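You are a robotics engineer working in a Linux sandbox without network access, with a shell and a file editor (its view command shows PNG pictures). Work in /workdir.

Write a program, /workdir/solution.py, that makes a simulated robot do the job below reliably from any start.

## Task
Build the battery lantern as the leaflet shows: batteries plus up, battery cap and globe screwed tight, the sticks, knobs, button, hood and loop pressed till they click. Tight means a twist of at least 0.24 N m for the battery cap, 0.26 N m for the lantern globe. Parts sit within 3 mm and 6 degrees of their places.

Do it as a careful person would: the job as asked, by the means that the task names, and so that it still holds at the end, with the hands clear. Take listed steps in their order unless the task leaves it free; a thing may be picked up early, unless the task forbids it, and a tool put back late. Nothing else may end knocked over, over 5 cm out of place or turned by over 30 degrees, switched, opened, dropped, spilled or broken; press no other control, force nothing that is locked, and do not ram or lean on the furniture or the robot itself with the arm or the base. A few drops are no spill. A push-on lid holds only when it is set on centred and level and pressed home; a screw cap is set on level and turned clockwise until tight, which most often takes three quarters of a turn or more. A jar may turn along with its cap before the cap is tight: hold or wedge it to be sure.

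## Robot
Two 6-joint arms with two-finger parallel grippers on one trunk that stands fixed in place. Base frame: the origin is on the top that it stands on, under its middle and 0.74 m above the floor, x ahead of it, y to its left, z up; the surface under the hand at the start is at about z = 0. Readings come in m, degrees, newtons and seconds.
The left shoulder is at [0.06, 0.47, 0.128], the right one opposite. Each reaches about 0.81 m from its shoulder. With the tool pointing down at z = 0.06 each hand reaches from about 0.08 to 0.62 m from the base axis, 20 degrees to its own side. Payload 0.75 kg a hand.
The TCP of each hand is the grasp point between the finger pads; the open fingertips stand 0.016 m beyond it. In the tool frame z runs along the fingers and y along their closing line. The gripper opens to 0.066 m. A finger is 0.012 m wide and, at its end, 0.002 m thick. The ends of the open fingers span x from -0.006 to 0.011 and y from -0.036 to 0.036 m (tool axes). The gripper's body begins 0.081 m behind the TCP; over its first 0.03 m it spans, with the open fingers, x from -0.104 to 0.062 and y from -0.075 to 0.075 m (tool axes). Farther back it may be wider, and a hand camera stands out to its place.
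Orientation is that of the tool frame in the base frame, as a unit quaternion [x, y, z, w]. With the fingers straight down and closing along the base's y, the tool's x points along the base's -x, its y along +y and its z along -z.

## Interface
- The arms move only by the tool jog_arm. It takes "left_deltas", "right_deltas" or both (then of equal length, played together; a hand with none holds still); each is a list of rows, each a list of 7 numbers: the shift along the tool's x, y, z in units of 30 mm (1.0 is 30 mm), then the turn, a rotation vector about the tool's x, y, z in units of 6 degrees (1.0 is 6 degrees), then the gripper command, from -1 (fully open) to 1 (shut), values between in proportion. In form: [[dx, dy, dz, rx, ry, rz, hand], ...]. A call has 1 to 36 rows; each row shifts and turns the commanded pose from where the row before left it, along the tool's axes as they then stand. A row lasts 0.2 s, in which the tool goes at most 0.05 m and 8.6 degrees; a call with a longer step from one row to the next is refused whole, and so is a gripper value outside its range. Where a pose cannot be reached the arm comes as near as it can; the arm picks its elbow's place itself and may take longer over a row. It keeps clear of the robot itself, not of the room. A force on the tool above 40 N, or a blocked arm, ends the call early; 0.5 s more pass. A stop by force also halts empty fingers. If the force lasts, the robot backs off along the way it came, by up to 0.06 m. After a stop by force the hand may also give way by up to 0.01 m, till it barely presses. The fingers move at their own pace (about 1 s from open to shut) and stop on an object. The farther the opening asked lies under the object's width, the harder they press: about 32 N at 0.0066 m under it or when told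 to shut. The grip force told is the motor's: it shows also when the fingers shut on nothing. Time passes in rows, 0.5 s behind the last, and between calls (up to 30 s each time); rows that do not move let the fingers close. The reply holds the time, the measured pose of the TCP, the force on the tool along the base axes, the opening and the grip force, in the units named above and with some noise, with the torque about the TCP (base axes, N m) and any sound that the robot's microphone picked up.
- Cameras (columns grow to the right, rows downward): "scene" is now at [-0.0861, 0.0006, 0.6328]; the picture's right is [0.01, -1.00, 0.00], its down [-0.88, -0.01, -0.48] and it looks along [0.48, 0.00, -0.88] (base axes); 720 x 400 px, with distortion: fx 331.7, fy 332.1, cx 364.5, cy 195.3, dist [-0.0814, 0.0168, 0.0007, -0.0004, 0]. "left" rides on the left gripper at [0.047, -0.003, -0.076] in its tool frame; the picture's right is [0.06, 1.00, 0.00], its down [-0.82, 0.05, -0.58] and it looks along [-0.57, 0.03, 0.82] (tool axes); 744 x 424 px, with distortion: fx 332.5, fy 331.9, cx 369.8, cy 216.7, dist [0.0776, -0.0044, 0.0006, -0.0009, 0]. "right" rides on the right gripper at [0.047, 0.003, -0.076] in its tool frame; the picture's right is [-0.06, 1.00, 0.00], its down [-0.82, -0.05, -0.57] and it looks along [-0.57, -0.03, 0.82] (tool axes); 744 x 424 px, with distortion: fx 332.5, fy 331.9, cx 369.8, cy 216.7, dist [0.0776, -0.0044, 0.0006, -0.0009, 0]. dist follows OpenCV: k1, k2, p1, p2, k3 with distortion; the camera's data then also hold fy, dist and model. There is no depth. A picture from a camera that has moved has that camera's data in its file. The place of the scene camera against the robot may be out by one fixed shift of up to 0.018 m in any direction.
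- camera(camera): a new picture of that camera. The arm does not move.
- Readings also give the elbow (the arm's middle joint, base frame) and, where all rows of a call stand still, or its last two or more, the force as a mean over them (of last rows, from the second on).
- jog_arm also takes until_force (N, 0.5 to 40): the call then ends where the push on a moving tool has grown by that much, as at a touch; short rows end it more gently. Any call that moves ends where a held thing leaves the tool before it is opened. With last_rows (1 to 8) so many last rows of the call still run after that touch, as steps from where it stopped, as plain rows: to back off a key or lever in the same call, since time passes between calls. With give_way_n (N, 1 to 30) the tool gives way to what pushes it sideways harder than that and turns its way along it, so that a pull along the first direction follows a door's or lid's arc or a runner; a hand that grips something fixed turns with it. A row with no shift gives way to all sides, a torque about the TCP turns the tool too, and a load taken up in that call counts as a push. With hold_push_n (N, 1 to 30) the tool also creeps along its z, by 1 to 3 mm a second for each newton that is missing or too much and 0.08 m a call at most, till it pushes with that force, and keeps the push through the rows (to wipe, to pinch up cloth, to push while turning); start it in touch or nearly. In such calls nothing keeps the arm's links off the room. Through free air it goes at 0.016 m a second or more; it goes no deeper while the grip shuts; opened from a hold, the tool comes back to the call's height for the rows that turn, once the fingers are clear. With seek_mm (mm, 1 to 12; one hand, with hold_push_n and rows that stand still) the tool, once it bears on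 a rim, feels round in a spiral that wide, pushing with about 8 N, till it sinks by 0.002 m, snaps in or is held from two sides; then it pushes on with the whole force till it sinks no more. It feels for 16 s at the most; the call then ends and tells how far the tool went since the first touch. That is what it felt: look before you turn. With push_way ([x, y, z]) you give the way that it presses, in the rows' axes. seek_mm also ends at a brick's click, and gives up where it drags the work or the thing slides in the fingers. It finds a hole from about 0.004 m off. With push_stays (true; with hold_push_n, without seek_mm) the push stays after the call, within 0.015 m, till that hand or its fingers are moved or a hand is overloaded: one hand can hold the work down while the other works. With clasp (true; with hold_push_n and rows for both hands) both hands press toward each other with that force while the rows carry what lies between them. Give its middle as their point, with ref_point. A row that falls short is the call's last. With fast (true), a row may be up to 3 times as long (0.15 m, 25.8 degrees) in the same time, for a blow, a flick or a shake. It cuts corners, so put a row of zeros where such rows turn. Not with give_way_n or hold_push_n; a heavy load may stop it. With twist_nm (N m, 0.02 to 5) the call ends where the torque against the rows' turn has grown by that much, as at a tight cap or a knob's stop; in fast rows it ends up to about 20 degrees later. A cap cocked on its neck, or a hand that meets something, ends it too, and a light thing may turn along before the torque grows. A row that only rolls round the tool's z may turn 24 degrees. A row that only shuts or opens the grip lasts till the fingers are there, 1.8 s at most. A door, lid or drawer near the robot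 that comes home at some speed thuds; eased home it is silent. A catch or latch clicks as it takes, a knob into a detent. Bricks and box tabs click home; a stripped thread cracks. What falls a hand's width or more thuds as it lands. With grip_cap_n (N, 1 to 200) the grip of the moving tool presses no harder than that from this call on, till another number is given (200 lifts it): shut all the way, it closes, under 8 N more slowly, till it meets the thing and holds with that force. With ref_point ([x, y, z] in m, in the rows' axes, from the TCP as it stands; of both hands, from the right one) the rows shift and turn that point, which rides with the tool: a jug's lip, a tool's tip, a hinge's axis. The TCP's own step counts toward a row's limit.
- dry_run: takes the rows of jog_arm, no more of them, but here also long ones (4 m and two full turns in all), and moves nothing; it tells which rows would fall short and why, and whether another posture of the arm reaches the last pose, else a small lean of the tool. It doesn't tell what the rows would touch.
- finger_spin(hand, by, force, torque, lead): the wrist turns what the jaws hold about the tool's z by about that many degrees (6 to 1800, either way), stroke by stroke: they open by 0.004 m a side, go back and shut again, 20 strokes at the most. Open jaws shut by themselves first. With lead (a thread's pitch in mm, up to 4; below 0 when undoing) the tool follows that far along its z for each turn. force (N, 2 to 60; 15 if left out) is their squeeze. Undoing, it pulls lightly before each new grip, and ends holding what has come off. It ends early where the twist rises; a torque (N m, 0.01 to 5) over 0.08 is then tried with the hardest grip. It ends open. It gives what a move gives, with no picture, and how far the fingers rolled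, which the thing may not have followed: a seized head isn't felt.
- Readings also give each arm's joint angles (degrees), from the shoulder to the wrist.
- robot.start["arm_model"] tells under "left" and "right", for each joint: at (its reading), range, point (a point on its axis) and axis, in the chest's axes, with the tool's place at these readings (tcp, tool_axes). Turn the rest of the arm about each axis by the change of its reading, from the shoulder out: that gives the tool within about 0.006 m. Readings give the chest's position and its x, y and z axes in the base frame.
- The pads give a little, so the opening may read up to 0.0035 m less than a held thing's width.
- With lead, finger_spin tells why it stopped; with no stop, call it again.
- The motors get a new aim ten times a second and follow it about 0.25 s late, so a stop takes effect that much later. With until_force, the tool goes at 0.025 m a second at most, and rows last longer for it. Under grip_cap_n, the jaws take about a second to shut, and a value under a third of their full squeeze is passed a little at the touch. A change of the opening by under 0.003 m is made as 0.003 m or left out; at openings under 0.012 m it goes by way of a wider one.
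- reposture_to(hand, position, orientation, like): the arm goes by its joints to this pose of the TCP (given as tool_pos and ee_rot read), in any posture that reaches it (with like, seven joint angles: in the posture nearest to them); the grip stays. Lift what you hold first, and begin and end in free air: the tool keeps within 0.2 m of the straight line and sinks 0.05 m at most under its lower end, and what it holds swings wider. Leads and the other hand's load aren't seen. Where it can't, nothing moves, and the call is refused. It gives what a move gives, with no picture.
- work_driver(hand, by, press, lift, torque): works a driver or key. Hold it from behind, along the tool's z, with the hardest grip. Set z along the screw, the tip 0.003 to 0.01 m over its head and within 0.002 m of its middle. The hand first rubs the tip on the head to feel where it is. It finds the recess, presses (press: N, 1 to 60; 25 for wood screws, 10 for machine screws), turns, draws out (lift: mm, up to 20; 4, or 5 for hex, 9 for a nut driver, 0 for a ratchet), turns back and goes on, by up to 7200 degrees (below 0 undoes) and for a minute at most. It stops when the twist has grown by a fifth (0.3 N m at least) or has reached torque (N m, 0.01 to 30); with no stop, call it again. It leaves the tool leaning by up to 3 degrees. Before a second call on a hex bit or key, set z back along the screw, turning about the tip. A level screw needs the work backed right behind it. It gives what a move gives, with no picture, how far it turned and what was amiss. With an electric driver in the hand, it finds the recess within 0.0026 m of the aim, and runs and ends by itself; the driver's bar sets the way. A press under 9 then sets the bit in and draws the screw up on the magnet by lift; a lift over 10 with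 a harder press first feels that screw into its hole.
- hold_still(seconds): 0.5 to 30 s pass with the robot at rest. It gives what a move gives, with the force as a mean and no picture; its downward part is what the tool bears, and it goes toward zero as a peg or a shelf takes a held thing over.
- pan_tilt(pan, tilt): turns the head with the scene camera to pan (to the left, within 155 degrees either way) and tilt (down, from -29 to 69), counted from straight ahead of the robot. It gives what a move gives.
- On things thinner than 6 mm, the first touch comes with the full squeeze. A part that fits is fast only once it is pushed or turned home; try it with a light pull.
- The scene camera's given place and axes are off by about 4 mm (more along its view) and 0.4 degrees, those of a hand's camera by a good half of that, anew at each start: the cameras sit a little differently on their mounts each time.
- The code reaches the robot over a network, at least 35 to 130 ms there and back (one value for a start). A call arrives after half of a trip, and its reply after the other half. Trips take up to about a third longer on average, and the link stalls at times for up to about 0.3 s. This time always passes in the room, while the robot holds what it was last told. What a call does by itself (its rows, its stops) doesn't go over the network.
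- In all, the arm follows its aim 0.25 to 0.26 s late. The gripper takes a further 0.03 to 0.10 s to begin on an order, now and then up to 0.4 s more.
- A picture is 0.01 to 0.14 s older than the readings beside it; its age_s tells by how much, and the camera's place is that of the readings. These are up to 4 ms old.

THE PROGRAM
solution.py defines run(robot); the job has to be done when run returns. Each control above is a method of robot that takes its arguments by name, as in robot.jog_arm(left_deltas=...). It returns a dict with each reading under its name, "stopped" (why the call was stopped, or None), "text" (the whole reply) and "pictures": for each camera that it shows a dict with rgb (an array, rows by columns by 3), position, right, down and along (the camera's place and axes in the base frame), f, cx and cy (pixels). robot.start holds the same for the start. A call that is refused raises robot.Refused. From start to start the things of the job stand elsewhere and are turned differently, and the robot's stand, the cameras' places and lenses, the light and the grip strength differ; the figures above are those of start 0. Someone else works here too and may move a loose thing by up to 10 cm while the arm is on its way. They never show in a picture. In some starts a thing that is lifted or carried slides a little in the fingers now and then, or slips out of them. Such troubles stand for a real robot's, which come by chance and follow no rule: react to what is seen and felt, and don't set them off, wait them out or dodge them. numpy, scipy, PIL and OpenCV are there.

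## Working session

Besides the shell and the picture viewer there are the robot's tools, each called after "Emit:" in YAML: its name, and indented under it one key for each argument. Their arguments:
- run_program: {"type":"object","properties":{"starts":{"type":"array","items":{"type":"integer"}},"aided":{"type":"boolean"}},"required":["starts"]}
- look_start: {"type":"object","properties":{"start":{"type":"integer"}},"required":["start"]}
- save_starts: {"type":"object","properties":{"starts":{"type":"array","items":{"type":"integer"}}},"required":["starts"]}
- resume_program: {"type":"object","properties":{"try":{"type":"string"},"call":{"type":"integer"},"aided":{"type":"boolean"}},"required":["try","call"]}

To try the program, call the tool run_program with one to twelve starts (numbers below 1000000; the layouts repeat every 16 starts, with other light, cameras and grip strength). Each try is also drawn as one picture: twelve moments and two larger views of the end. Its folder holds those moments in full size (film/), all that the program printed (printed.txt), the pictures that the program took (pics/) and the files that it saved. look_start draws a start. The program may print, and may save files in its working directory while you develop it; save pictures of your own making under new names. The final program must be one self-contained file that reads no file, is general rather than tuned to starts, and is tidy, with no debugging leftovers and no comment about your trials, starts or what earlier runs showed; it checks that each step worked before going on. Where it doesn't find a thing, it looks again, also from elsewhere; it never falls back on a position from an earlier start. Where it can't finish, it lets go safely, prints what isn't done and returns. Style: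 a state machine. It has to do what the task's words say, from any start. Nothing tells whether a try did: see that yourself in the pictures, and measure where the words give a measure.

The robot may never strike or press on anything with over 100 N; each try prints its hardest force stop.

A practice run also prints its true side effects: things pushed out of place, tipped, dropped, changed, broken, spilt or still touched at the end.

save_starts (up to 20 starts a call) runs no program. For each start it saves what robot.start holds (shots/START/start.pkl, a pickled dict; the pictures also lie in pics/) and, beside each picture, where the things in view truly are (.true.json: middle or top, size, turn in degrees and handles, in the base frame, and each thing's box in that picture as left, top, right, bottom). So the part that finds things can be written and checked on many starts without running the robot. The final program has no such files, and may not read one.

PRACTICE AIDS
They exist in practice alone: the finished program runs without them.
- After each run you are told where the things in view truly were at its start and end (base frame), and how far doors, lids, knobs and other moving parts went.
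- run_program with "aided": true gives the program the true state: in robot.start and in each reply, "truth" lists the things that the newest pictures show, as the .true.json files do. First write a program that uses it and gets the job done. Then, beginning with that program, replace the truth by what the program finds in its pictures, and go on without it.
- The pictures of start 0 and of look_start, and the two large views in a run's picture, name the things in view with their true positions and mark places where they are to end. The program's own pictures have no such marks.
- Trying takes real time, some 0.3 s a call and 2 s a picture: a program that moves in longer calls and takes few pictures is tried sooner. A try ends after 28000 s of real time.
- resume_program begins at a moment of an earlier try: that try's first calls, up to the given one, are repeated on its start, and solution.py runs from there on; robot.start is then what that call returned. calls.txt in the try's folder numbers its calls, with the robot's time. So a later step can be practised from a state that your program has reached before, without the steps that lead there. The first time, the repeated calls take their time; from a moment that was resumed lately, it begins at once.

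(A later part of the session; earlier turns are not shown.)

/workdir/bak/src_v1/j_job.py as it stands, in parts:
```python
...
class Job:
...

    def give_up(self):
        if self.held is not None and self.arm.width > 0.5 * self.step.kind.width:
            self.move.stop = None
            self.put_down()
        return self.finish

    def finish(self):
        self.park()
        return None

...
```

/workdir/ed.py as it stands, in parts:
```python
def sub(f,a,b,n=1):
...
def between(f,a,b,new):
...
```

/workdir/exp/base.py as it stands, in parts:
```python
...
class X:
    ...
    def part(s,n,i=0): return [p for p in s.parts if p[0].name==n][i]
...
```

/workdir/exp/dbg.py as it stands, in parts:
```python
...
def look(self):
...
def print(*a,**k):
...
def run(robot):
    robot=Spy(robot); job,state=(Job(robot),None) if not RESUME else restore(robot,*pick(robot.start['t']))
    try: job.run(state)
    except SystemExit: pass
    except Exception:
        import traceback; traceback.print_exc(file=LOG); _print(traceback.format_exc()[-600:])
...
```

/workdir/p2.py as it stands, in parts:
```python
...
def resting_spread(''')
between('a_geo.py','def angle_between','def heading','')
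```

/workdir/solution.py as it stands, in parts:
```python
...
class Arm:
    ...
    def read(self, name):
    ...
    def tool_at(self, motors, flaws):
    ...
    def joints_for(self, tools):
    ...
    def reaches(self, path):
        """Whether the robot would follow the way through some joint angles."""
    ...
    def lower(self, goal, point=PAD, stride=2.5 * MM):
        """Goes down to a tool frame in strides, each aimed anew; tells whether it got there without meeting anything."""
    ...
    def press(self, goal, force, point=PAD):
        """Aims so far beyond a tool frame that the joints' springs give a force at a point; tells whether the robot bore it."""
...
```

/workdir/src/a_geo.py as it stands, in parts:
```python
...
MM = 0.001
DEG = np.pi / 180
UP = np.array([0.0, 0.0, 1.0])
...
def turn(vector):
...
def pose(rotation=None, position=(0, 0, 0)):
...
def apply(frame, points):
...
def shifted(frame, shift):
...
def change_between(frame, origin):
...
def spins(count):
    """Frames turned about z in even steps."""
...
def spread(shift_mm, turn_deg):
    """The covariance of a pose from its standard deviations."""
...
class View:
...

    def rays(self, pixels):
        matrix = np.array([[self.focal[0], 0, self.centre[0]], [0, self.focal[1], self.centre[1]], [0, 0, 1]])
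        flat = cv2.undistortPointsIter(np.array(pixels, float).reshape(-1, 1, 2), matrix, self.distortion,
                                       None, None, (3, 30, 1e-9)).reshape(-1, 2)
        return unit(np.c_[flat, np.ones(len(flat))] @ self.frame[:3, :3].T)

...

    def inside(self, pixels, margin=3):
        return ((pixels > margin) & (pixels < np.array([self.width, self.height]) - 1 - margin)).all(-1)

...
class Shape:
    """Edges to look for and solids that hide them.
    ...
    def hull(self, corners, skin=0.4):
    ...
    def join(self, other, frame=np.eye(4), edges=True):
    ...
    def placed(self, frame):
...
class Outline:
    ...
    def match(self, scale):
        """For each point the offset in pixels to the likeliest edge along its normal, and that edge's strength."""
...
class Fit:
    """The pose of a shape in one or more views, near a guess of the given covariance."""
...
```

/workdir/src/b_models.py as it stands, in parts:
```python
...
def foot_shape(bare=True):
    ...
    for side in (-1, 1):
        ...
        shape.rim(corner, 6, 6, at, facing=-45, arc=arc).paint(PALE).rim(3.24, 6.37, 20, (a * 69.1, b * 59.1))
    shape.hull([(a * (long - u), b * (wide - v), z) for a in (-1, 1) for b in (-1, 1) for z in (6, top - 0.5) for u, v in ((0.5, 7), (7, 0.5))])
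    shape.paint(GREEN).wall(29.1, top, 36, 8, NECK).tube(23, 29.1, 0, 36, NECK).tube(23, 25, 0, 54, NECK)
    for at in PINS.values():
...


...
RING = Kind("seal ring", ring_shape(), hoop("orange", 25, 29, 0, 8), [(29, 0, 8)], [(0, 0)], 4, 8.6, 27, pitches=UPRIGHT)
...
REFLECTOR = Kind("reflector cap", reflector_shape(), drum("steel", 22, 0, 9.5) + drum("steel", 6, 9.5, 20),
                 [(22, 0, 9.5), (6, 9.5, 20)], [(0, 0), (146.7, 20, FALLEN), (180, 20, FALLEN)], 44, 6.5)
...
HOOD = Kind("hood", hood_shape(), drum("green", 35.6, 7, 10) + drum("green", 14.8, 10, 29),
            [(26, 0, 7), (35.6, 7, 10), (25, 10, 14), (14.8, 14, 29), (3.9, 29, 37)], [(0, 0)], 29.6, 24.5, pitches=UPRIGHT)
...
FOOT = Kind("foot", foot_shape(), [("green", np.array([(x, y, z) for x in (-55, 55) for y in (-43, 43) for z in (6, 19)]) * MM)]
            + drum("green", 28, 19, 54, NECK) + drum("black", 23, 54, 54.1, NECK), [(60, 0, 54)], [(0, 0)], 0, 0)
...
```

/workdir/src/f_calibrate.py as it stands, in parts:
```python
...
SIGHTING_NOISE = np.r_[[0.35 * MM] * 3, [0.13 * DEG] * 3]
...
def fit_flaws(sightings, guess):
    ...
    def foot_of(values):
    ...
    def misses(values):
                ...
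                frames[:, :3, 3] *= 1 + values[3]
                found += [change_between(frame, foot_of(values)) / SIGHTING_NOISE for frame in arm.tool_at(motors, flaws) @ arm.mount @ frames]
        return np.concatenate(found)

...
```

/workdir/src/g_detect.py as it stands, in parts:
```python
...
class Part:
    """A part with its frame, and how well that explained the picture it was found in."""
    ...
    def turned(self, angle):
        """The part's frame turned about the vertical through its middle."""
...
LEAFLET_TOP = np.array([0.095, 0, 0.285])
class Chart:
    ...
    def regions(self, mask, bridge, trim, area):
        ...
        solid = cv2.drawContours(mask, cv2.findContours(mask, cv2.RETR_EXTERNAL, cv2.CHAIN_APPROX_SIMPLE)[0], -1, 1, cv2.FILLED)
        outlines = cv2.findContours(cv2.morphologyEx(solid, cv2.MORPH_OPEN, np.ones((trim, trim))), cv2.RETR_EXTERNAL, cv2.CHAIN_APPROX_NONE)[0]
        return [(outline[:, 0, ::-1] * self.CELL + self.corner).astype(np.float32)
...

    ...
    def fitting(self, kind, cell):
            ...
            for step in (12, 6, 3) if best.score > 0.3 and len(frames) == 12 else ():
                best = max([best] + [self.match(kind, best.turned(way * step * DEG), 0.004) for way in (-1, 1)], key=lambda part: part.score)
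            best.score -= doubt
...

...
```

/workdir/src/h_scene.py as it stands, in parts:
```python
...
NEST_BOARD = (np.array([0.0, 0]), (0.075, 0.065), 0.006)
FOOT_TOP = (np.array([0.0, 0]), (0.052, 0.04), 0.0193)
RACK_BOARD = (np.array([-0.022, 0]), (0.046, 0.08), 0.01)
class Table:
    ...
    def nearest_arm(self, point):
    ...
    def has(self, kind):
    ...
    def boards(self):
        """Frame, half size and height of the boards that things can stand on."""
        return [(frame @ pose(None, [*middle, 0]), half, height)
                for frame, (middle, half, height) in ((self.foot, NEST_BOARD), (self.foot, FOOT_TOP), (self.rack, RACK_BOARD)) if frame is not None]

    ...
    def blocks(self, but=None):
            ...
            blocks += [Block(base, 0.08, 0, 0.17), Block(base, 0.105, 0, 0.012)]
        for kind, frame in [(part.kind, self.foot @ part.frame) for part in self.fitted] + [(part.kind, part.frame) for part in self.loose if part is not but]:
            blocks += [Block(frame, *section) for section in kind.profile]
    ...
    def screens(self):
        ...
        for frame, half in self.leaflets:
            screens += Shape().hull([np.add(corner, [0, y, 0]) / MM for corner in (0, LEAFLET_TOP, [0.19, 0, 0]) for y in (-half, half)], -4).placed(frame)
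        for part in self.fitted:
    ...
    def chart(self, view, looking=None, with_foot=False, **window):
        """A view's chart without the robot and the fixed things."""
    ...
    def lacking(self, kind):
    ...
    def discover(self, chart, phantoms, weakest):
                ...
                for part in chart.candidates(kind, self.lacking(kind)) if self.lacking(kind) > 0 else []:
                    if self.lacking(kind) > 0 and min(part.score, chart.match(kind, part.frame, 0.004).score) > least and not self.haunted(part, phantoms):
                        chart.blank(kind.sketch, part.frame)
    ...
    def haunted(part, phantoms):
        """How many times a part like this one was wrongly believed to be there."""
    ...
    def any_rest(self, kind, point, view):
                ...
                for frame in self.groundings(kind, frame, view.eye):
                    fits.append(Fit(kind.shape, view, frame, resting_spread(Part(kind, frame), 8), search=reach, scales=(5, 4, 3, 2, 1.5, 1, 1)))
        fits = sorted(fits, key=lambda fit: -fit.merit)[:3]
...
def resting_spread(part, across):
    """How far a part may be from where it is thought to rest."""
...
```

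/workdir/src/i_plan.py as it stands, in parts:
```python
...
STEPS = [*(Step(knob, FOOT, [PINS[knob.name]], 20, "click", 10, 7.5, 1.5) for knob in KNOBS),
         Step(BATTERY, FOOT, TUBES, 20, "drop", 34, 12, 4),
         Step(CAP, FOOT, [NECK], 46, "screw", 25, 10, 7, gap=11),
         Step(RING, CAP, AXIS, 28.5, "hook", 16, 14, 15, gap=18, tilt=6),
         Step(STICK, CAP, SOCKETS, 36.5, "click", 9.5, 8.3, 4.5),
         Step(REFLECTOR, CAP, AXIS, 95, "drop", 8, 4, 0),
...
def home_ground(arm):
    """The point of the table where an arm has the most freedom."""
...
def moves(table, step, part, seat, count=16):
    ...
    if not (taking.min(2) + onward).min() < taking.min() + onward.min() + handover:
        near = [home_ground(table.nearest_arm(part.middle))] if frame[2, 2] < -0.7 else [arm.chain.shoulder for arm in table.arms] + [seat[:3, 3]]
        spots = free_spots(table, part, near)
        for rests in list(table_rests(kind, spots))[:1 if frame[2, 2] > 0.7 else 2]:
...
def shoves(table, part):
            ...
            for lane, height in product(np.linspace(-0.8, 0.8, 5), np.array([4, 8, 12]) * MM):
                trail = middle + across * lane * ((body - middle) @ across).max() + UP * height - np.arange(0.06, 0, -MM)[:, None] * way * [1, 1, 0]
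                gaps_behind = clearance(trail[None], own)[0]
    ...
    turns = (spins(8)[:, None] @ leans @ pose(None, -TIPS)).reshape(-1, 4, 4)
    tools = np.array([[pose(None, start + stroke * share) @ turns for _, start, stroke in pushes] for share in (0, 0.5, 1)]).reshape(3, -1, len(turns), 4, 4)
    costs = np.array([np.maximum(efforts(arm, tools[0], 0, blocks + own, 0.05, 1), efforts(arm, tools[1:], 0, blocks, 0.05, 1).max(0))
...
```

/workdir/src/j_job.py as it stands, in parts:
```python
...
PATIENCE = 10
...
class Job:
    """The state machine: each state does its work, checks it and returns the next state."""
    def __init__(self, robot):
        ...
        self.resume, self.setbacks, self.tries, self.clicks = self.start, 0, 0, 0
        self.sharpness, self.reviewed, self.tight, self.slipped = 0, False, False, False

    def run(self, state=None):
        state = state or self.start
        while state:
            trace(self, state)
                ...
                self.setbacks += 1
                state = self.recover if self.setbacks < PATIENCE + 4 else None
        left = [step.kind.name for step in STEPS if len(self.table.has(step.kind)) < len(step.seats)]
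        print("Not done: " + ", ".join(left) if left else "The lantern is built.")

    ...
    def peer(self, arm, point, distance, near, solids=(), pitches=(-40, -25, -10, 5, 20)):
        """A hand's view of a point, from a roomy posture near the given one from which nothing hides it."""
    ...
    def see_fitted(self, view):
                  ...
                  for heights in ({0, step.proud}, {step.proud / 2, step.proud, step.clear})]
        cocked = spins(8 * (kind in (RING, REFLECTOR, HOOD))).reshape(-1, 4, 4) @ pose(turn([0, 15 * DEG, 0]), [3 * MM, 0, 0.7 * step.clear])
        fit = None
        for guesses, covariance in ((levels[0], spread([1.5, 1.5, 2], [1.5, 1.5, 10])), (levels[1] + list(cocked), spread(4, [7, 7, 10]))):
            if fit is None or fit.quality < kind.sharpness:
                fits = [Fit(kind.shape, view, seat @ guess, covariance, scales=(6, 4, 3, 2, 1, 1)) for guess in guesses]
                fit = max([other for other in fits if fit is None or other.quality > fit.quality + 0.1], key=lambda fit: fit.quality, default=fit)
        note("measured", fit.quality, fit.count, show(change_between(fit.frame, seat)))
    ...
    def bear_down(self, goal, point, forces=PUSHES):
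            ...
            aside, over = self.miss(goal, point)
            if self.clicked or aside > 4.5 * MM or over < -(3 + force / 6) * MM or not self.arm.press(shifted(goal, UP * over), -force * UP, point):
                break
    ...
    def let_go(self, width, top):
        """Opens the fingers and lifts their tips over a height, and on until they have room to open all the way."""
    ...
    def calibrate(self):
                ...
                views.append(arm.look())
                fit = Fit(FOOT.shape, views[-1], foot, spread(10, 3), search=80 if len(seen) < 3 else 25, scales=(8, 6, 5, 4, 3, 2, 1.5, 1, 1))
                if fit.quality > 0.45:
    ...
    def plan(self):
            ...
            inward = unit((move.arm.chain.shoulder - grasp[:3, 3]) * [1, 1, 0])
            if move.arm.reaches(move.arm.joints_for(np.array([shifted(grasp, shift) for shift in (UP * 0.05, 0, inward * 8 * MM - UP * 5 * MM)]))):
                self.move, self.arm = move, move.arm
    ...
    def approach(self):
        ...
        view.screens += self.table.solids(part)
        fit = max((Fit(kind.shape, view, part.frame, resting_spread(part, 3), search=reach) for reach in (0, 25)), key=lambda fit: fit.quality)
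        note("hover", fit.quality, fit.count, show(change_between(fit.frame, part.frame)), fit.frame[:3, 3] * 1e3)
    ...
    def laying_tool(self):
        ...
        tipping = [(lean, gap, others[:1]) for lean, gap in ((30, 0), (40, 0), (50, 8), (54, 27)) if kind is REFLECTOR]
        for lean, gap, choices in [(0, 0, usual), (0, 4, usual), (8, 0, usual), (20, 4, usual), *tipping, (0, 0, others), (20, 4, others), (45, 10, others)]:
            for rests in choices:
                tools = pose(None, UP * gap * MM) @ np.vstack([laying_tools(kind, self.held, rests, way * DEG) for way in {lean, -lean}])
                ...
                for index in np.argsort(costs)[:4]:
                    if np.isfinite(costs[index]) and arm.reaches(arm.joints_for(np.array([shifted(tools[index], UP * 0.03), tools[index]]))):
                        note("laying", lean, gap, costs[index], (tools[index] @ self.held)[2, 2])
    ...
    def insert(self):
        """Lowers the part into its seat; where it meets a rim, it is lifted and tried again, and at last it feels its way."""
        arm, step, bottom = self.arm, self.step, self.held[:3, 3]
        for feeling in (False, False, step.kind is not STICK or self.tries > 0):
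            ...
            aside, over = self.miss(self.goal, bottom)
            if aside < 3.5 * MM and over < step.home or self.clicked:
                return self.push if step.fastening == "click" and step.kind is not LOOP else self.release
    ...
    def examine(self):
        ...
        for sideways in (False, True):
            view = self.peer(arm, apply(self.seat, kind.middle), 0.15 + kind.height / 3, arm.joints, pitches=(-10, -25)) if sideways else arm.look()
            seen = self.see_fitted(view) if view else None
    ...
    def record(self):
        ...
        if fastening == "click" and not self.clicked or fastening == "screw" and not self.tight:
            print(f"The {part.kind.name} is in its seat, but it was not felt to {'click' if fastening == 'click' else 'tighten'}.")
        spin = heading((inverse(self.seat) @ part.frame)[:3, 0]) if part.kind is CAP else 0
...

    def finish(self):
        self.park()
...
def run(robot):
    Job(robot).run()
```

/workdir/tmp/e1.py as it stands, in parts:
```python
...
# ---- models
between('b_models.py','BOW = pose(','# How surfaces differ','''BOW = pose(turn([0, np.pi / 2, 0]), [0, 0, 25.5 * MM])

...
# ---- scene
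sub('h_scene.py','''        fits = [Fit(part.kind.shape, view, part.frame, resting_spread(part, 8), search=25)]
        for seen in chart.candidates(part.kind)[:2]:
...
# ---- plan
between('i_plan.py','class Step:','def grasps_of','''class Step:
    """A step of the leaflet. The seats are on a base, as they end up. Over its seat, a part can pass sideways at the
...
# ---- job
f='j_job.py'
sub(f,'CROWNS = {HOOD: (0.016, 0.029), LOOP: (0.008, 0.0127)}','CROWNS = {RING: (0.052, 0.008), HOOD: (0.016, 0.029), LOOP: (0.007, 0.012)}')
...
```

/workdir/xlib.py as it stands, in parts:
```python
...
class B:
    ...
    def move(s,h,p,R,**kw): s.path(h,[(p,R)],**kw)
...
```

```bash
cd /workdir && cat > tmp/p.py <<'E'
from ed import *
between('a_geo.py','    def rays(self, pixels):','    def inside(','')
sub('b_models.py','''for b in (-1, 1) for z in (6, top - 0.5) for u, v in ((0.5, 7), (7, 0.5))])''','''for b in (-1, 1)
                for z in (6, top - 0.5) for u, v in ((0.5, 7), (7, 0.5))])''')
sub('f_calibrate.py','''                found += [change_between(frame, foot_of(values)) / SIGHTING_NOISE for frame in arm.tool_at(motors, flaws) @ arm.mount @ frames]''',
'''                frames = arm.tool_at(motors, flaws) @ arm.mount @ frames
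                found += [change_between(frame, foot_of(values)) / SIGHTING_NOISE for frame in frames]''')
sub('g_detect.py','''        outlines = cv2.findContours(cv2.morphologyEx(solid, cv2.MORPH_OPEN, np.ones((trim, trim))), cv2.RETR_EXTERNAL, cv2.CHAIN_APPROX_NONE)[0]''',
'''        solid = cv2.morphologyEx(solid, cv2.MORPH_OPEN, np.ones((trim, trim)))
        outlines = cv2.findContours(solid, cv2.RETR_EXTERNAL, cv2.CHAIN_APPROX_NONE)[0]''')
sub('g_detect.py','''                best = max([best] + [self.match(kind, best.turned(way * step * DEG), 0.004) for way in (-1, 1)], key=lambda part: part.score)''',
'''                turned = [self.match(kind, best.turned(way * step * DEG), 0.004) for way in (-1, 1)]
                best = max([best] + turned, key=lambda part: part.score)''')
sub('h_scene.py','''        return [(frame @ pose(None, [*middle, 0]), half, height)
                for frame, (middle, half, height) in ((self.foot, NEST_BOARD), (self.foot, FOOT_TOP), (self.rack, RACK_BOARD)) if frame is not None]''',
'''        boards = (self.foot, NEST_BOARD), (self.foot, FOOT_TOP), (self.rack, RACK_BOARD)
        return [(frame @ pose(None, [*middle, 0]), half, height) for frame, (middle, half, height) in boards if frame is not None]''')
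sub('h_scene.py','''        for kind, frame in [(part.kind, self.foot @ part.frame) for part in self.fitted] + [(part.kind, part.frame) for part in self.loose if part is not but]:''',
'''        fitted = [(part.kind, self.foot @ part.frame) for part in self.fitted]
        for kind, frame in fitted + [(part.kind, part.frame) for part in self.loose if part is not but]:''')
sub('h_scene.py','''            screens += Shape().hull([np.add(corner, [0, y, 0]) / MM for corner in (0, LEAFLET_TOP, [0.19, 0, 0]) for y in (-half, half)], -4).placed(frame)''',
'''            corners = [np.add(corner, [0, y, 0]) / MM for corner in (0, LEAFLET_TOP, [0.19, 0, 0]) for y in (-half, half)]
            screens += Shape().hull(corners, -4).placed(frame)''')
sub('h_scene.py','''                    if self.lacking(kind) > 0 and min(part.score, chart.match(kind, part.frame, 0.004).score) > least and not self.haunted(part, phantoms):''',
'''                    if (self.lacking(kind) > 0 and min(part.score, chart.match(kind, part.frame, 0.004).score) > least
                            and not self.haunted(part, phantoms)):''')
sub('h_scene.py','''                    fits.append(Fit(kind.shape, view, frame, resting_spread(Part(kind, frame), 8), search=reach, scales=(5, 4, 3, 2, 1.5, 1, 1)))''',
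'''                    covariance = resting_spread(Part(kind, frame), 8)
                    fits.append(Fit(kind.shape, view, frame, covariance, search=reach, scales=(5, 4, 3, 2, 1.5, 1, 1)))''')
sub('i_plan.py','''        near = [home_ground(table.nearest_arm(part.middle))] if frame[2, 2] < -0.7 else [arm.chain.shoulder for arm in table.arms] + [seat[:3, 3]]
''','''        shared = [arm.chain.shoulder for arm in table.arms] + [seat[:3, 3]]
        near = [home_ground(table.nearest_arm(part.middle))] if frame[2, 2] < -0.7 else shared
''')
sub('i_plan.py','''                trail = middle + across * lane * ((body - middle) @ across).max() + UP * height - np.arange(0.06, 0, -MM)[:, None] * way * [1, 1, 0]''',
'''                end = middle + across * lane * ((body - middle) @ across).max() + UP * height
                trail = end - np.arange(0.06, 0, -MM)[:, None] * way * [1, 1, 0]''')
sub('i_plan.py','''    tools = np.array([[pose(None, start + stroke * share) @ turns for _, start, stroke in pushes] for share in (0, 0.5, 1)]).reshape(3, -1, len(turns), 4, 4)''',
'''    tools = np.reshape([[pose(None, start + stroke * share) @ turns for _, start, stroke in pushes] for share in (0, 0.5, 1)],
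                       (3, -1, len(turns), 4, 4))''')
J='j_job.py'
sub(J,'''        cocked = spins(8 * (kind in (RING, REFLECTOR, HOOD))).reshape(-1, 4, 4) @ pose(turn([0, 15 * DEG, 0]), [3 * MM, 0, 0.7 * step.clear])
''','''        askew = pose(turn([0, 15 * DEG, 0]), [3 * MM, 0, 0.7 * step.clear])
        cocked = list(spins(8) @ askew) if kind in (RING, REFLECTOR, HOOD) else []
''')
sub(J,'(levels[1] + list(cocked), spread','(levels[1] + cocked, spread')
sub(J,'''                fit = max([other for other in fits if fit is None or other.quality > fit.quality + 0.1], key=lambda fit: fit.quality, default=fit)''',
'''                better = [other for other in fits if fit is None or other.quality > fit.quality + 0.1]
                fit = max(better, key=lambda fit: fit.quality, default=fit)''')
sub(J,'''            if self.clicked or aside > 4.5 * MM or over < -(3 + force / 6) * MM or not self.arm.press(shifted(goal, UP * over), -force * UP, point):''',
'''            astray = aside > 4.5 * MM or over < -(3 + force / 6) * MM
            if self.clicked or astray or not self.arm.press(shifted(goal, UP * over), -force * UP, point):''')
sub(J,'''                fit = Fit(FOOT.shape, views[-1], foot, spread(10, 3), search=80 if len(seen) < 3 else 25, scales=(8, 6, 5, 4, 3, 2, 1.5, 1, 1))''',
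'''                reach = 80 if len(seen) < 3 else 25
                fit = Fit(FOOT.shape, views[-1], foot, spread(10, 3), search=reach, scales=(8, 6, 5, 4, 3, 2, 1.5, 1, 1))''')
sub(J,'''            if move.arm.reaches(move.arm.joints_for(np.array([shifted(grasp, shift) for shift in (UP * 0.05, 0, inward * 8 * MM - UP * 5 * MM)]))):''',
'''            tools = np.array([shifted(grasp, shift) for shift in (UP * 0.05, 0, inward * 8 * MM - UP * 5 * MM)])
            if move.arm.reaches(move.arm.joints_for(tools)):''')
sub(J,'''        fit = max((Fit(kind.shape, view, part.frame, resting_spread(part, 3), search=reach) for reach in (0, 25)), key=lambda fit: fit.quality)''',
'''        fits = [Fit(kind.shape, view, part.frame, resting_spread(part, 3), search=reach) for reach in (0, 25)]
        fit = max(fits, key=lambda fit: fit.quality)''')
sub(J,'''        for lean, gap, choices in [(0, 0, usual), (0, 4, usual), (8, 0, usual), (20, 4, usual), *tipping, (0, 0, others), (20, 4, others), (45, 10, others)]:''',
'''        for lean, gap, choices in [(0, 0, usual), (0, 4, usual), (8, 0, usual), (20, 4, usual), *tipping,
                                   (0, 0, others), (20, 4, others), (45, 10, others)]:''')
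sub(J,'''                    if np.isfinite(costs[index]) and arm.reaches(arm.joints_for(np.array([shifted(tools[index], UP * 0.03), tools[index]]))):''',
'''                    way = np.array([shifted(tools[index], UP * 0.03), tools[index]])
                    if np.isfinite(costs[index]) and arm.reaches(arm.joints_for(way)):''')
sub(J,'''            view = self.peer(arm, apply(self.seat, kind.middle), 0.15 + kind.height / 3, arm.joints, pitches=(-10, -25)) if sideways else arm.look()''',
'''            middle, distance = apply(self.seat, kind.middle), 0.15 + kind.height / 3
            view = self.peer(arm, middle, distance, arm.joints, pitches=(-10, -25)) if sideways else arm.look()''')
# reflector
sub(J,'''        """Lowers the part into its seat; where it meets a rim, it is lifted and tried again, and at last it feels its way."""''',
'''        """Lowers the part into its seat; where it meets a rim, it is lifted and tried again, and at last it feels its way.
        Nothing centres the reflector, so the hand has to be truer with it."""''')
sub(J,'''            if aside < 3.5 * MM and over < step.home or self.clicked:''','''            leeway = 1.1 * MM if step.kind is REFLECTOR and not feeling else 3.5 * MM
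            if aside < leeway and over < step.home or self.clicked:''')
# endings
sub(J,'''                state = self.recover if self.setbacks < PATIENCE + 4 else None
        left = [step.kind.name for step in STEPS if len(self.table.has(step.kind)) < len(step.seats)]
        print("Not done: " + ", ".join(left) if left else "The lantern is built.")''','''                state = self.recover if self.setbacks < PATIENCE + 4 else self.give_up if self.setbacks < PATIENCE + 6 else None
        left = self.doubts + [step.kind.name for step in STEPS if len(self.table.has(step.kind)) < len(step.seats)]
        print("Not done: " + ", ".join(left) if left else "The lantern is built.")''')
sub(J,'''        self.sharpness, self.reviewed, self.tight, self.slipped = 0, False, False, False
''','''        self.sharpness, self.reviewed, self.tight, self.slipped = 0, False, False, False
        self.doubts = []
''')
sub(J,'''            print(f"The {part.kind.name} is in its seat, but it was not felt to {'click' if fastening == 'click' else 'tighten'}.")''',
'''            self.doubts.append(f"{part.kind.name} (in its seat, but not {'heard to click' if fastening == 'click' else 'felt tight'})")''')
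sub(J,'''    def finish(self):''','''    def give_up(self):
        """Lowers a part that is still held until it rests on something, and lets go of it there."""
        arm, kind = self.arm, self.step and self.step.kind
        if self.holding:
            arm.lower(shifted(arm.tool, -UP * apply(arm.tool @ self.held, kind.points)[:, 2].min()), stride=6 * MM)
            self.let_go(kind.opening, apply(arm.tool @ self.held, kind.points)[:, 2].max())
        return self.finish

    def finish(self):''')
sub(J,'''    def run(self, state=None):
        state = state or self.start
''','''    def run(self, state):
''')
sub(J,'''    Job(robot).run()''','''    job = Job(robot)
    job.run(job.start)''')
E
PYTHONPATH=. python tmp/p.py && sed -i 's/(Job(robot),None) if not RESUME/(lambda j:(j,j.start))(Job(robot)) if not RESUME/' exp/dbg.py && python final.py && sed -n 1278,1420p solution.py
```

```text
2379 lines; longest [138, 139, 139, 139, 139] 0
def body_screens(arms, looking=None):
    """The solids of the robot that may hide the table; of the arm that looks, only its base."""
    screens = rod(0 * UP, 0.02 * UP, 0.064) + rod(0 * UP, MAST_TOP, 0.036)
    for arm in arms:
        floor = arm.chain.shoulder * [1, 1, 0]
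        screens += rod(floor - 0.01 * UP, floor + 0.015 * UP, 0.112) + rod(floor, floor + 0.17 * UP, 0.08)
        screens += rod(floor + [0, 0, 0.03], floor + [-0.22, 0, 0.03], 0.075)
        if arm is not looking:
            elbow, wrist, tool = arm.chain.links(arm.joints)
            screens += rod(arm.chain.shoulder, elbow, 0.06) + rod(elbow, wrist, 0.06)
            screens += Shape().hull(hand_points(0.066) / MM, -10).placed(tool)
    return screens


MAST_TOP = np.array([-0.2, 0, 0.5])
NEST_BOARD = (np.array([0.0, 0]), (0.075, 0.065), 0.006)
FOOT_TOP = (np.array([0.0, 0]), (0.052, 0.04), 0.0193)
RACK_BOARD = (np.array([-0.022, 0]), (0.046, 0.08), 0.01)


class Table:
    """What is known of the things on the table. The frames of fitted parts are relative to the foot."""

    def __init__(self, arms):
        self.arms = arms
        self.foot = self.rack = None
        self.leaflets, self.clutter = [], []
        self.loose, self.fitted, self.phantoms = [], [], []

    def nearest_arm(self, point):
        return min(self.arms, key=lambda arm: np.linalg.norm(arm.chain.shoulder - point))

    def has(self, kind):
        return [part for part in self.fitted if part.kind is kind]

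    def frame_of(self, kind):
        return self.foot if kind is FOOT else self.foot @ self.has(kind)[-1].frame

    def lantern_shape(self, origin):
        """The lantern as far as it is built, in the axes of a frame."""
        foot = inverse(origin) @ self.foot
        shape = Shape().join(foot_shape(bare=not self.has(CAP)), foot)
        for part in self.fitted:
            shape.join(part.kind.shape, foot @ part.frame, edges=part.kind is not BATTERY or not self.has(CAP))
        return shape

    def shift(self, shift):
        """Moves all that the head has seen, once the place of its camera is better known."""
        self.foot, self.rack = (frame if frame is None else shifted(frame, shift) for frame in (self.foot, self.rack))
        self.leaflets = [(shifted(frame, shift), half) for frame, half in self.leaflets]
        self.clutter = [(middle + shift, radius) for middle, radius in self.clutter]
        for part in self.loose:
            part.frame = shifted(part.frame, shift)

    def boards(self):
        """Frame, half size and height of the boards that things can stand on."""
        boards = (self.foot, NEST_BOARD), (self.foot, FOOT_TOP), (self.rack, RACK_BOARD)
        return [(frame @ pose(None, [*middle, 0]), half, height) for frame, (middle, half, height) in boards if frame is not None]

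    def floor(self, point):
        return max([0] + [height for frame, half, height in self.boards() if (abs(apply(inverse(frame), point)[:2]) < half).all()])

    def blocks(self, but=None):
        neck = self.foot @ pose(None, [*NECK * MM, 0])
        blocks = [Block(self.foot, 0.011, 0, 0.0195, (0.045, 0.033)), Block(neck, 0.029, 0, 0.042), Block(neck, 0.025, 0, 0.054),
                  Block(np.eye(4), 0.06, 0, 0.03), Block(pose(swing(UP, unit(MAST_TOP))), 0.04, 0, 0.7)]
        blocks += [Block(frame, 0, 0, height, half) for frame, half, height in self.boards()]
        blocks += [Block(frame @ pose(turn([0, lean, 0]), [behind, 0, 0]), 0, 0, 0.305, (0.03, half + 0.004))
                   for frame, half in self.leaflets for behind, lean in ((0.025, 0.3), (0.17, -0.3))]
        blocks += [Block(pose(None, [0.6, side, 0]), 0, 0, 0.3, (0.25, 0.27)) for side in (-1, 1)]
        blocks += [Block(pose(None, middle), radius, 0, 0.036) for middle, radius in self.clutter]
        if self.rack is not None:
            blocks += [Block(self.rack @ pose(None, [*np.array(at) * MM, 0]), radius, 0, height)
                       for places, radius, height in ((HOLDERS, 0.009, 0.02), (WELLS, 0.011, 0.032)) for at in places]
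        for arm in self.arms:
            base = pose(None, arm.chain.shoulder * [1, 1, 0])
            blocks += [Block(base, 0.08, 0, 0.17), Block(base, 0.105, 0, 0.012)]
        fitted = [(part.kind, self.foot @ part.frame) for part in self.fitted]
        for kind, frame in fitted + [(part.kind, part.frame) for part in self.loose if part is not but]:
            blocks += [Block(frame, *section) for section in kind.profile]
        return blocks

    def screens(self):
        """The solids of the leaflets and the lantern."""
        screens = []
        for frame, half in self.leaflets:
            corners = [np.add(corner, [0, y, 0]) / MM for corner in (0, LEAFLET_TOP, [0.19, 0, 0]) for y in (-half, half)]
            screens += Shape().hull(corners, -4).placed(frame)
        for part in self.fitted:
            for radius, low, high in part.kind.profile / MM:
                screens += Shape().tube(0, radius, low, high, skin=-4).placed(self.foot @ part.frame)
        return screens

    def chart(self, view, looking=None, with_foot=False, **window):
        """A view's chart without the robot and the fixed things."""
        chart = Chart(view, view.screens + body_screens(self.arms, looking) + self.screens(), **window)
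        chart.blank(FOOT.sketch[with_foot:], self.foot, 0 if with_foot else 3)
        if self.rack is not None:
            chart.blank(RACK.sketch[len(HOLDERS):], self.rack)
        return chart

    def find_leaflets(self, view):
        """Finds the leaflets; one that stands to a side is taken to go on where it is out of view."""
        self.leaflets = []
        for frame, half in Chart(view, [], half=(0.5, 1.2), steepness=0.3).leaflets():
            more = np.sign(frame[1, 3]) * (abs(frame[1, 3]) > 0.4) * 0.2
            self.leaflets.append((frame @ pose(None, [0, more, 0]), half + abs(more)))

    def furnish(self, view):
        """Finds the leaflets, the rack and the sticks in it."""
        self.find_leaflets(view)
        chart = self.chart(view)
        for rack in chart.candidates(RACK)[:1]:
            if rack.score > 0.45:
                self.rack = rack.frame
                self.loose = [Part(STICK, rack.frame @ pose(None, np.array([*at, 11]) * MM)) for at in HOLDERS]

    def lacking(self, kind):
        return kind.count - sum(part.kind is kind for part in self.loose + self.fitted)

    def groundings(self, kind, frame, eye):
        """A frame on the table moved along the line of sight onto each board that it may stand on, the highest first."""
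        middle = apply(frame, kind.middle)
        way = (eye - middle) / (eye[2] - middle[2])
        heights = sorted((height for _, _, height in self.boards() if self.floor(middle + way * height) >= height), reverse=True)
        return [shifted(frame, way * height) for height in heights + [0] if self.floor(middle + way * height) <= height] or [frame]

    def grounded(self, part, eye):
        part.frame = self.groundings(part.kind, part.frame, eye)[0]
        return part

    def track(self, chart, slack, but=None):
        """Follows the known parts in a chart and blanks them; returns those that should show and do not."""
        gone = []
        for part in sorted(self.loose, key=lambda part: (-part.middle[2], -part.kind.radius)):
            if part is not but:
                seen = chart.match(part.kind, part.frame, 0.014)
                if seen.score > 0.5 and np.linalg.norm(seen.middle - part.middle) > slack:
                    part.frame = seen.frame
                if seen.score < 0.3 and part.plain and chart.shows(part) > 0.8:
                    gone.append(part)
                else:
                    chart.blank(part.kind.sketch, seen.frame if seen.score > 0.3 else part.frame)
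```

```bash
cd /workdir && ls && python final.py && wc solution.py && python -c "import ast;ast.parse(open('solution.py').read())" && grep -n "open(\|pickle\|truth" solution.py | head
```

```text
bak
build.py
ck.py
dev_vis.py
ds.py
ed.py
exp
final.py
kin.py
lg.sh
lib.py
m_foot.py
m_parts.py
p1.py
p2.py
p3.py
pics
runs
shots
solution.py
src
st.py
start0
t1.py
t10.py
t11.py
t12.py
t13.py
t2.py
t20.py
t21.py
t22.py
t23.py
t24.py
t25.py
t26.py
t27.py
t28.py
t29.py
t3.py
t30.py
t31.py
t32.py
t33.py
t34.py
t35.py
t36.py
t37.py
t38.py
t39.py
t4.py
t40.py
t41.py
t42.py
t43.py
t44.py
t45.py
t46.py
t47.py
t48.py
t49.py
t5.py
t50.py
t51.py
t52.py
t53.py
t54.py
t55.py
t56.py
t57.py
t6.py
t60.py
t61.py
t62.py
t63.py
t64.py
t65.py
t66.py
t67.py
t68.py
t69.py
t7.py
t70.py
t71.py
t72.py
t73.py
t74.py
t8.py
t9.py
tmp
tools.py
v.py
vis.py
xlib.py
2379 lines; longest [138, 139, 139, 139, 139] 0
  2378  15972 128822 solution.py
```

Emit:
run_program:
  starts: [125,126]

```text
start 125: the program ran to its end; ended at 1338 s after 886 calls; force stops 0; side effects: none; picture: runs/056_start125/film.png
truly, at the start (base frame, m): battery middle [0.24, 0.466, 0.025], turned -51.0 degrees; battery middle [0.436, 0.149, 0.025], turned 43.0 degrees; battery middle [0.188, 0.165, 0.025], turned -89.0 degrees; seal ring middle [0.241, -0.145, 0.004], turned 85.0 degrees; reflector cap middle [0.161, -0.215, 0.01], turned 90.0 degrees; battery cap middle [0.349, 0.174, 0.023], turned 151.0 degrees; led stick middle [0.407, 0.368, 0.044], turned -90.0 degrees; led stick middle [0.407, 0.32, 0.044], turned -90.0 degrees; led stick middle [0.407, 0.272, 0.044], turned -90.0 degrees; lantern globe middle [0.15, -0.293, 0.028], turned 87.0 degrees; lantern hood middle [0.403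, -0.145, 0.019], turned -113.0 degrees; carry loop middle [0.246, 0.301, 0.006], turned -42.0 degrees; black knob middle [0.139, 0.293, 0.008], turned 164.0 degrees; red button middle [0.29, 0.397, 0.008], turned 8.0 degrees; white knob middle [0.309, 0.24, 0.008], turned 78.0 degrees; led driver middle [0.265, -0.625, 0.009], turned -78.0 degrees
truly, at the end (base frame, m): seal ring middle [0.331, 0.071, 0.079], turned 119.0 degrees; reflector cap middle [0.331, 0.072, 0.151], turned -89.0 degrees; battery cap middle [0.332, 0.07, 0.069], turned 151.0 degrees; led stick middle [0.325, 0.081, 0.116], turned -133.0 degrees; led stick middle [0.325, 0.059, 0.116], turned -52.0 degrees; lantern globe middle [0.332, 0.07, 0.127], turned 105.0 degrees; lantern hood middle [0.332, 0.07, 0.184], turned -42.0 degrees; carry loop middle [0.332, 0.07, 0.215], turned 90.0 degrees; black knob middle [0.276, 0.099, 0.028], turned 173.0 degrees; red button middle [0.276, 0.071, 0.028], turned -64.0 degrees; white knob middle [0.275, 0.043, 0.028], turned 57.0 degrees; led driver middle [0.265, -0.625, 0.009], turned -78.0 degrees; brown kit box left side middle [0.253, -0.759, 0.002], turned to -0.0 degrees (shut 90.0, open 0.0); brown kit box left back ear middle [0.339, -0.76, 0.002], turned to 0.0 degrees (shut 90.0, open 0.0); brown kit box left front ear middle [0.166, -0.759, 0.002], turned to -0.0 degrees (shut 90.0, open 0.0); brown kit box left lid wing middle [0.422, -0.77, 0.002], turned to 0.0 degrees (shut 90.0, open 0.0)
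truly, parts that move: brown kit box left side turns from 90 (shut) to 0 (open) degrees: -0 at the start, -0 to -0 on the way, -0 at the end; brown kit box left back ear turns from 90 (shut) to 0 (open) degrees: 0 at the start, 0 to 0 on the way, 0 at the end; brown kit box left front ear turns from 90 (shut) to 0 (open) degrees: -0 at the start, -0 to -0 on the way, -0 at the end; brown kit box left lid wing turns from 90 (shut) to 0 (open) degrees: 0 at the start, 0 to 0 on the way, 0 at the end
The lantern is built.

start 126: the program ran to its end; ended at 1425 s after 880 calls; force stops 0; side effects: none; picture: runs/056_start126/film.png
truly, at the start (base frame, m): battery middle [0.428, 0.26, 0.025], turned -3.0 degrees; battery middle [0.267, 0.127, 0.025], turned 72.0 degrees; battery middle [0.231, 0.256, 0.025], turned 49.0 degrees; seal ring middle [0.569, -0.382, 0.004], turned 169.0 degrees; reflector cap middle [0.267, -0.276, 0.01], turned 89.0 degrees; battery cap middle [0.169, -0.303, 0.023], turned -155.0 degrees; led stick middle [0.407, 0.168, 0.044], turned -90.0 degrees; led stick middle [0.407, 0.12, 0.044], turned -90.0 degrees; led stick middle [0.407, 0.072, 0.044], turned -90.0 degrees; lantern globe middle [0.293, -0.032, 0.028], turned 69.0 degrees; lantern hood middle [0.05, -0.291, 0.019], turned 91.0 degrees; carry loop middle [0.1, -0.056, 0.006], turned 0.0 degrees; black knob middle [0.307, 0.067, 0.008], turned 46.0 degrees; red button middle [0.225, -0.154, 0.008], turned -49.0 degrees; white knob middle [0.164, -0.136, 0.008], turned 147.0 degrees; lantern foot middle [0.315, -0.13, 0.03], turned -90.0 degrees
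truly, at the end (base frame, m): seal ring middle [0.331, -0.13, 0.079], turned -99.0 degrees; reflector cap middle [0.33, -0.129, 0.151], turned 85.0 degrees; battery cap middle [0.331, -0.13, 0.069], turned -161.0 degrees; led stick middle [0.339, -0.121, 0.116], turned 114.0 degrees; led stick middle [0.335, -0.142, 0.116], turned 10.0 degrees; led stick middle [0.318, -0.128, 0.116], turned 67.0 degrees; lantern globe middle [0.331, -0.13, 0.127], turned 25.0 degrees; lantern hood middle [0.331, -0.13, 0.184], turned 49.0 degrees; carry loop middle [0.331, -0.13, 0.215], turned 90.0 degrees; black knob middle [0.275, -0.101, 0.028], turned 45.0 degrees; red button middle [0.275, -0.129, 0.028], turned 29.0 degrees; white knob middle [0.274, -0.157, 0.028], turned 135.0 degrees; insert leaflet middle [0.564, 0.67, 0.133], turned -90.0 degrees; led driver middle [0.265, -0.825, 0.009], turned -78.0 degrees; lantern foot middle [0.315, -0.13, 0.03], turned -91.0 degrees; switch cap middle [0.263, 0.904, 0.011], turned -160.0 degrees
The lantern is built.
```

```bash
cd /workdir && ls -la --time-style=full-iso runs/056_start125 runs/056_start126 | head -30; tail -3 runs/056_start125/calls.txt
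```

```text
runs/056_start125:
total 1564
drwxr-xr-x   4 agent agent    4096 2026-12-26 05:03:33.458647609 +0000 .
drwxr-xr-x 155 agent agent    4096 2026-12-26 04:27:09.210572330 +0000 ..
-rw-r--r--   1 agent agent   17642 1970-01-01 00:00:00.000000000 +0000 calls.txt
drwxr-xr-x   2 agent agent    4096 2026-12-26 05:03:33.166647599 +0000 film
-rw-r--r--   1 agent agent 1419235 1970-01-01 00:00:00.000000000 +0000 film.png
drwxr-xr-x   2 agent agent   12288 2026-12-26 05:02:50.182636857 +0000 pics
-rw-r--r--   1 agent agent      22 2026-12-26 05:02:55.450646299 +0000 printed.txt
-rw-r--r--   1 agent agent  128822 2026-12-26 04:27:09.219335191 +0000 solution.py

runs/056_start126:
total 1520
drwxr-xr-x   4 agent agent    4096 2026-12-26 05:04:50.090650250 +0000 .
drwxr-xr-x 155 agent agent    4096 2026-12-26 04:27:09.210572330 +0000 ..
-rw-r--r--   1 agent agent   17573 1970-01-01 00:00:00.000000000 +0000 calls.txt
drwxr-xr-x   2 agent agent    4096 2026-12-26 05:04:49.834650241 +0000 film
-rw-r--r--   1 agent agent 1373741 1970-01-01 00:00:00.000000000 +0000 film.png
drwxr-xr-x   2 agent agent   12288 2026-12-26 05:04:07.627340280 +0000 pics
-rw-r--r--   1 agent agent      22 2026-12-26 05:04:12.702648961 +0000 printed.txt
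-rw-r--r--   1 agent agent  128822 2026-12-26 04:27:06.966572253 +0000 solution.py
884 1332.2 s jog_arm
885 1332.2 s camera
886 1337.9 s jog_arm
```

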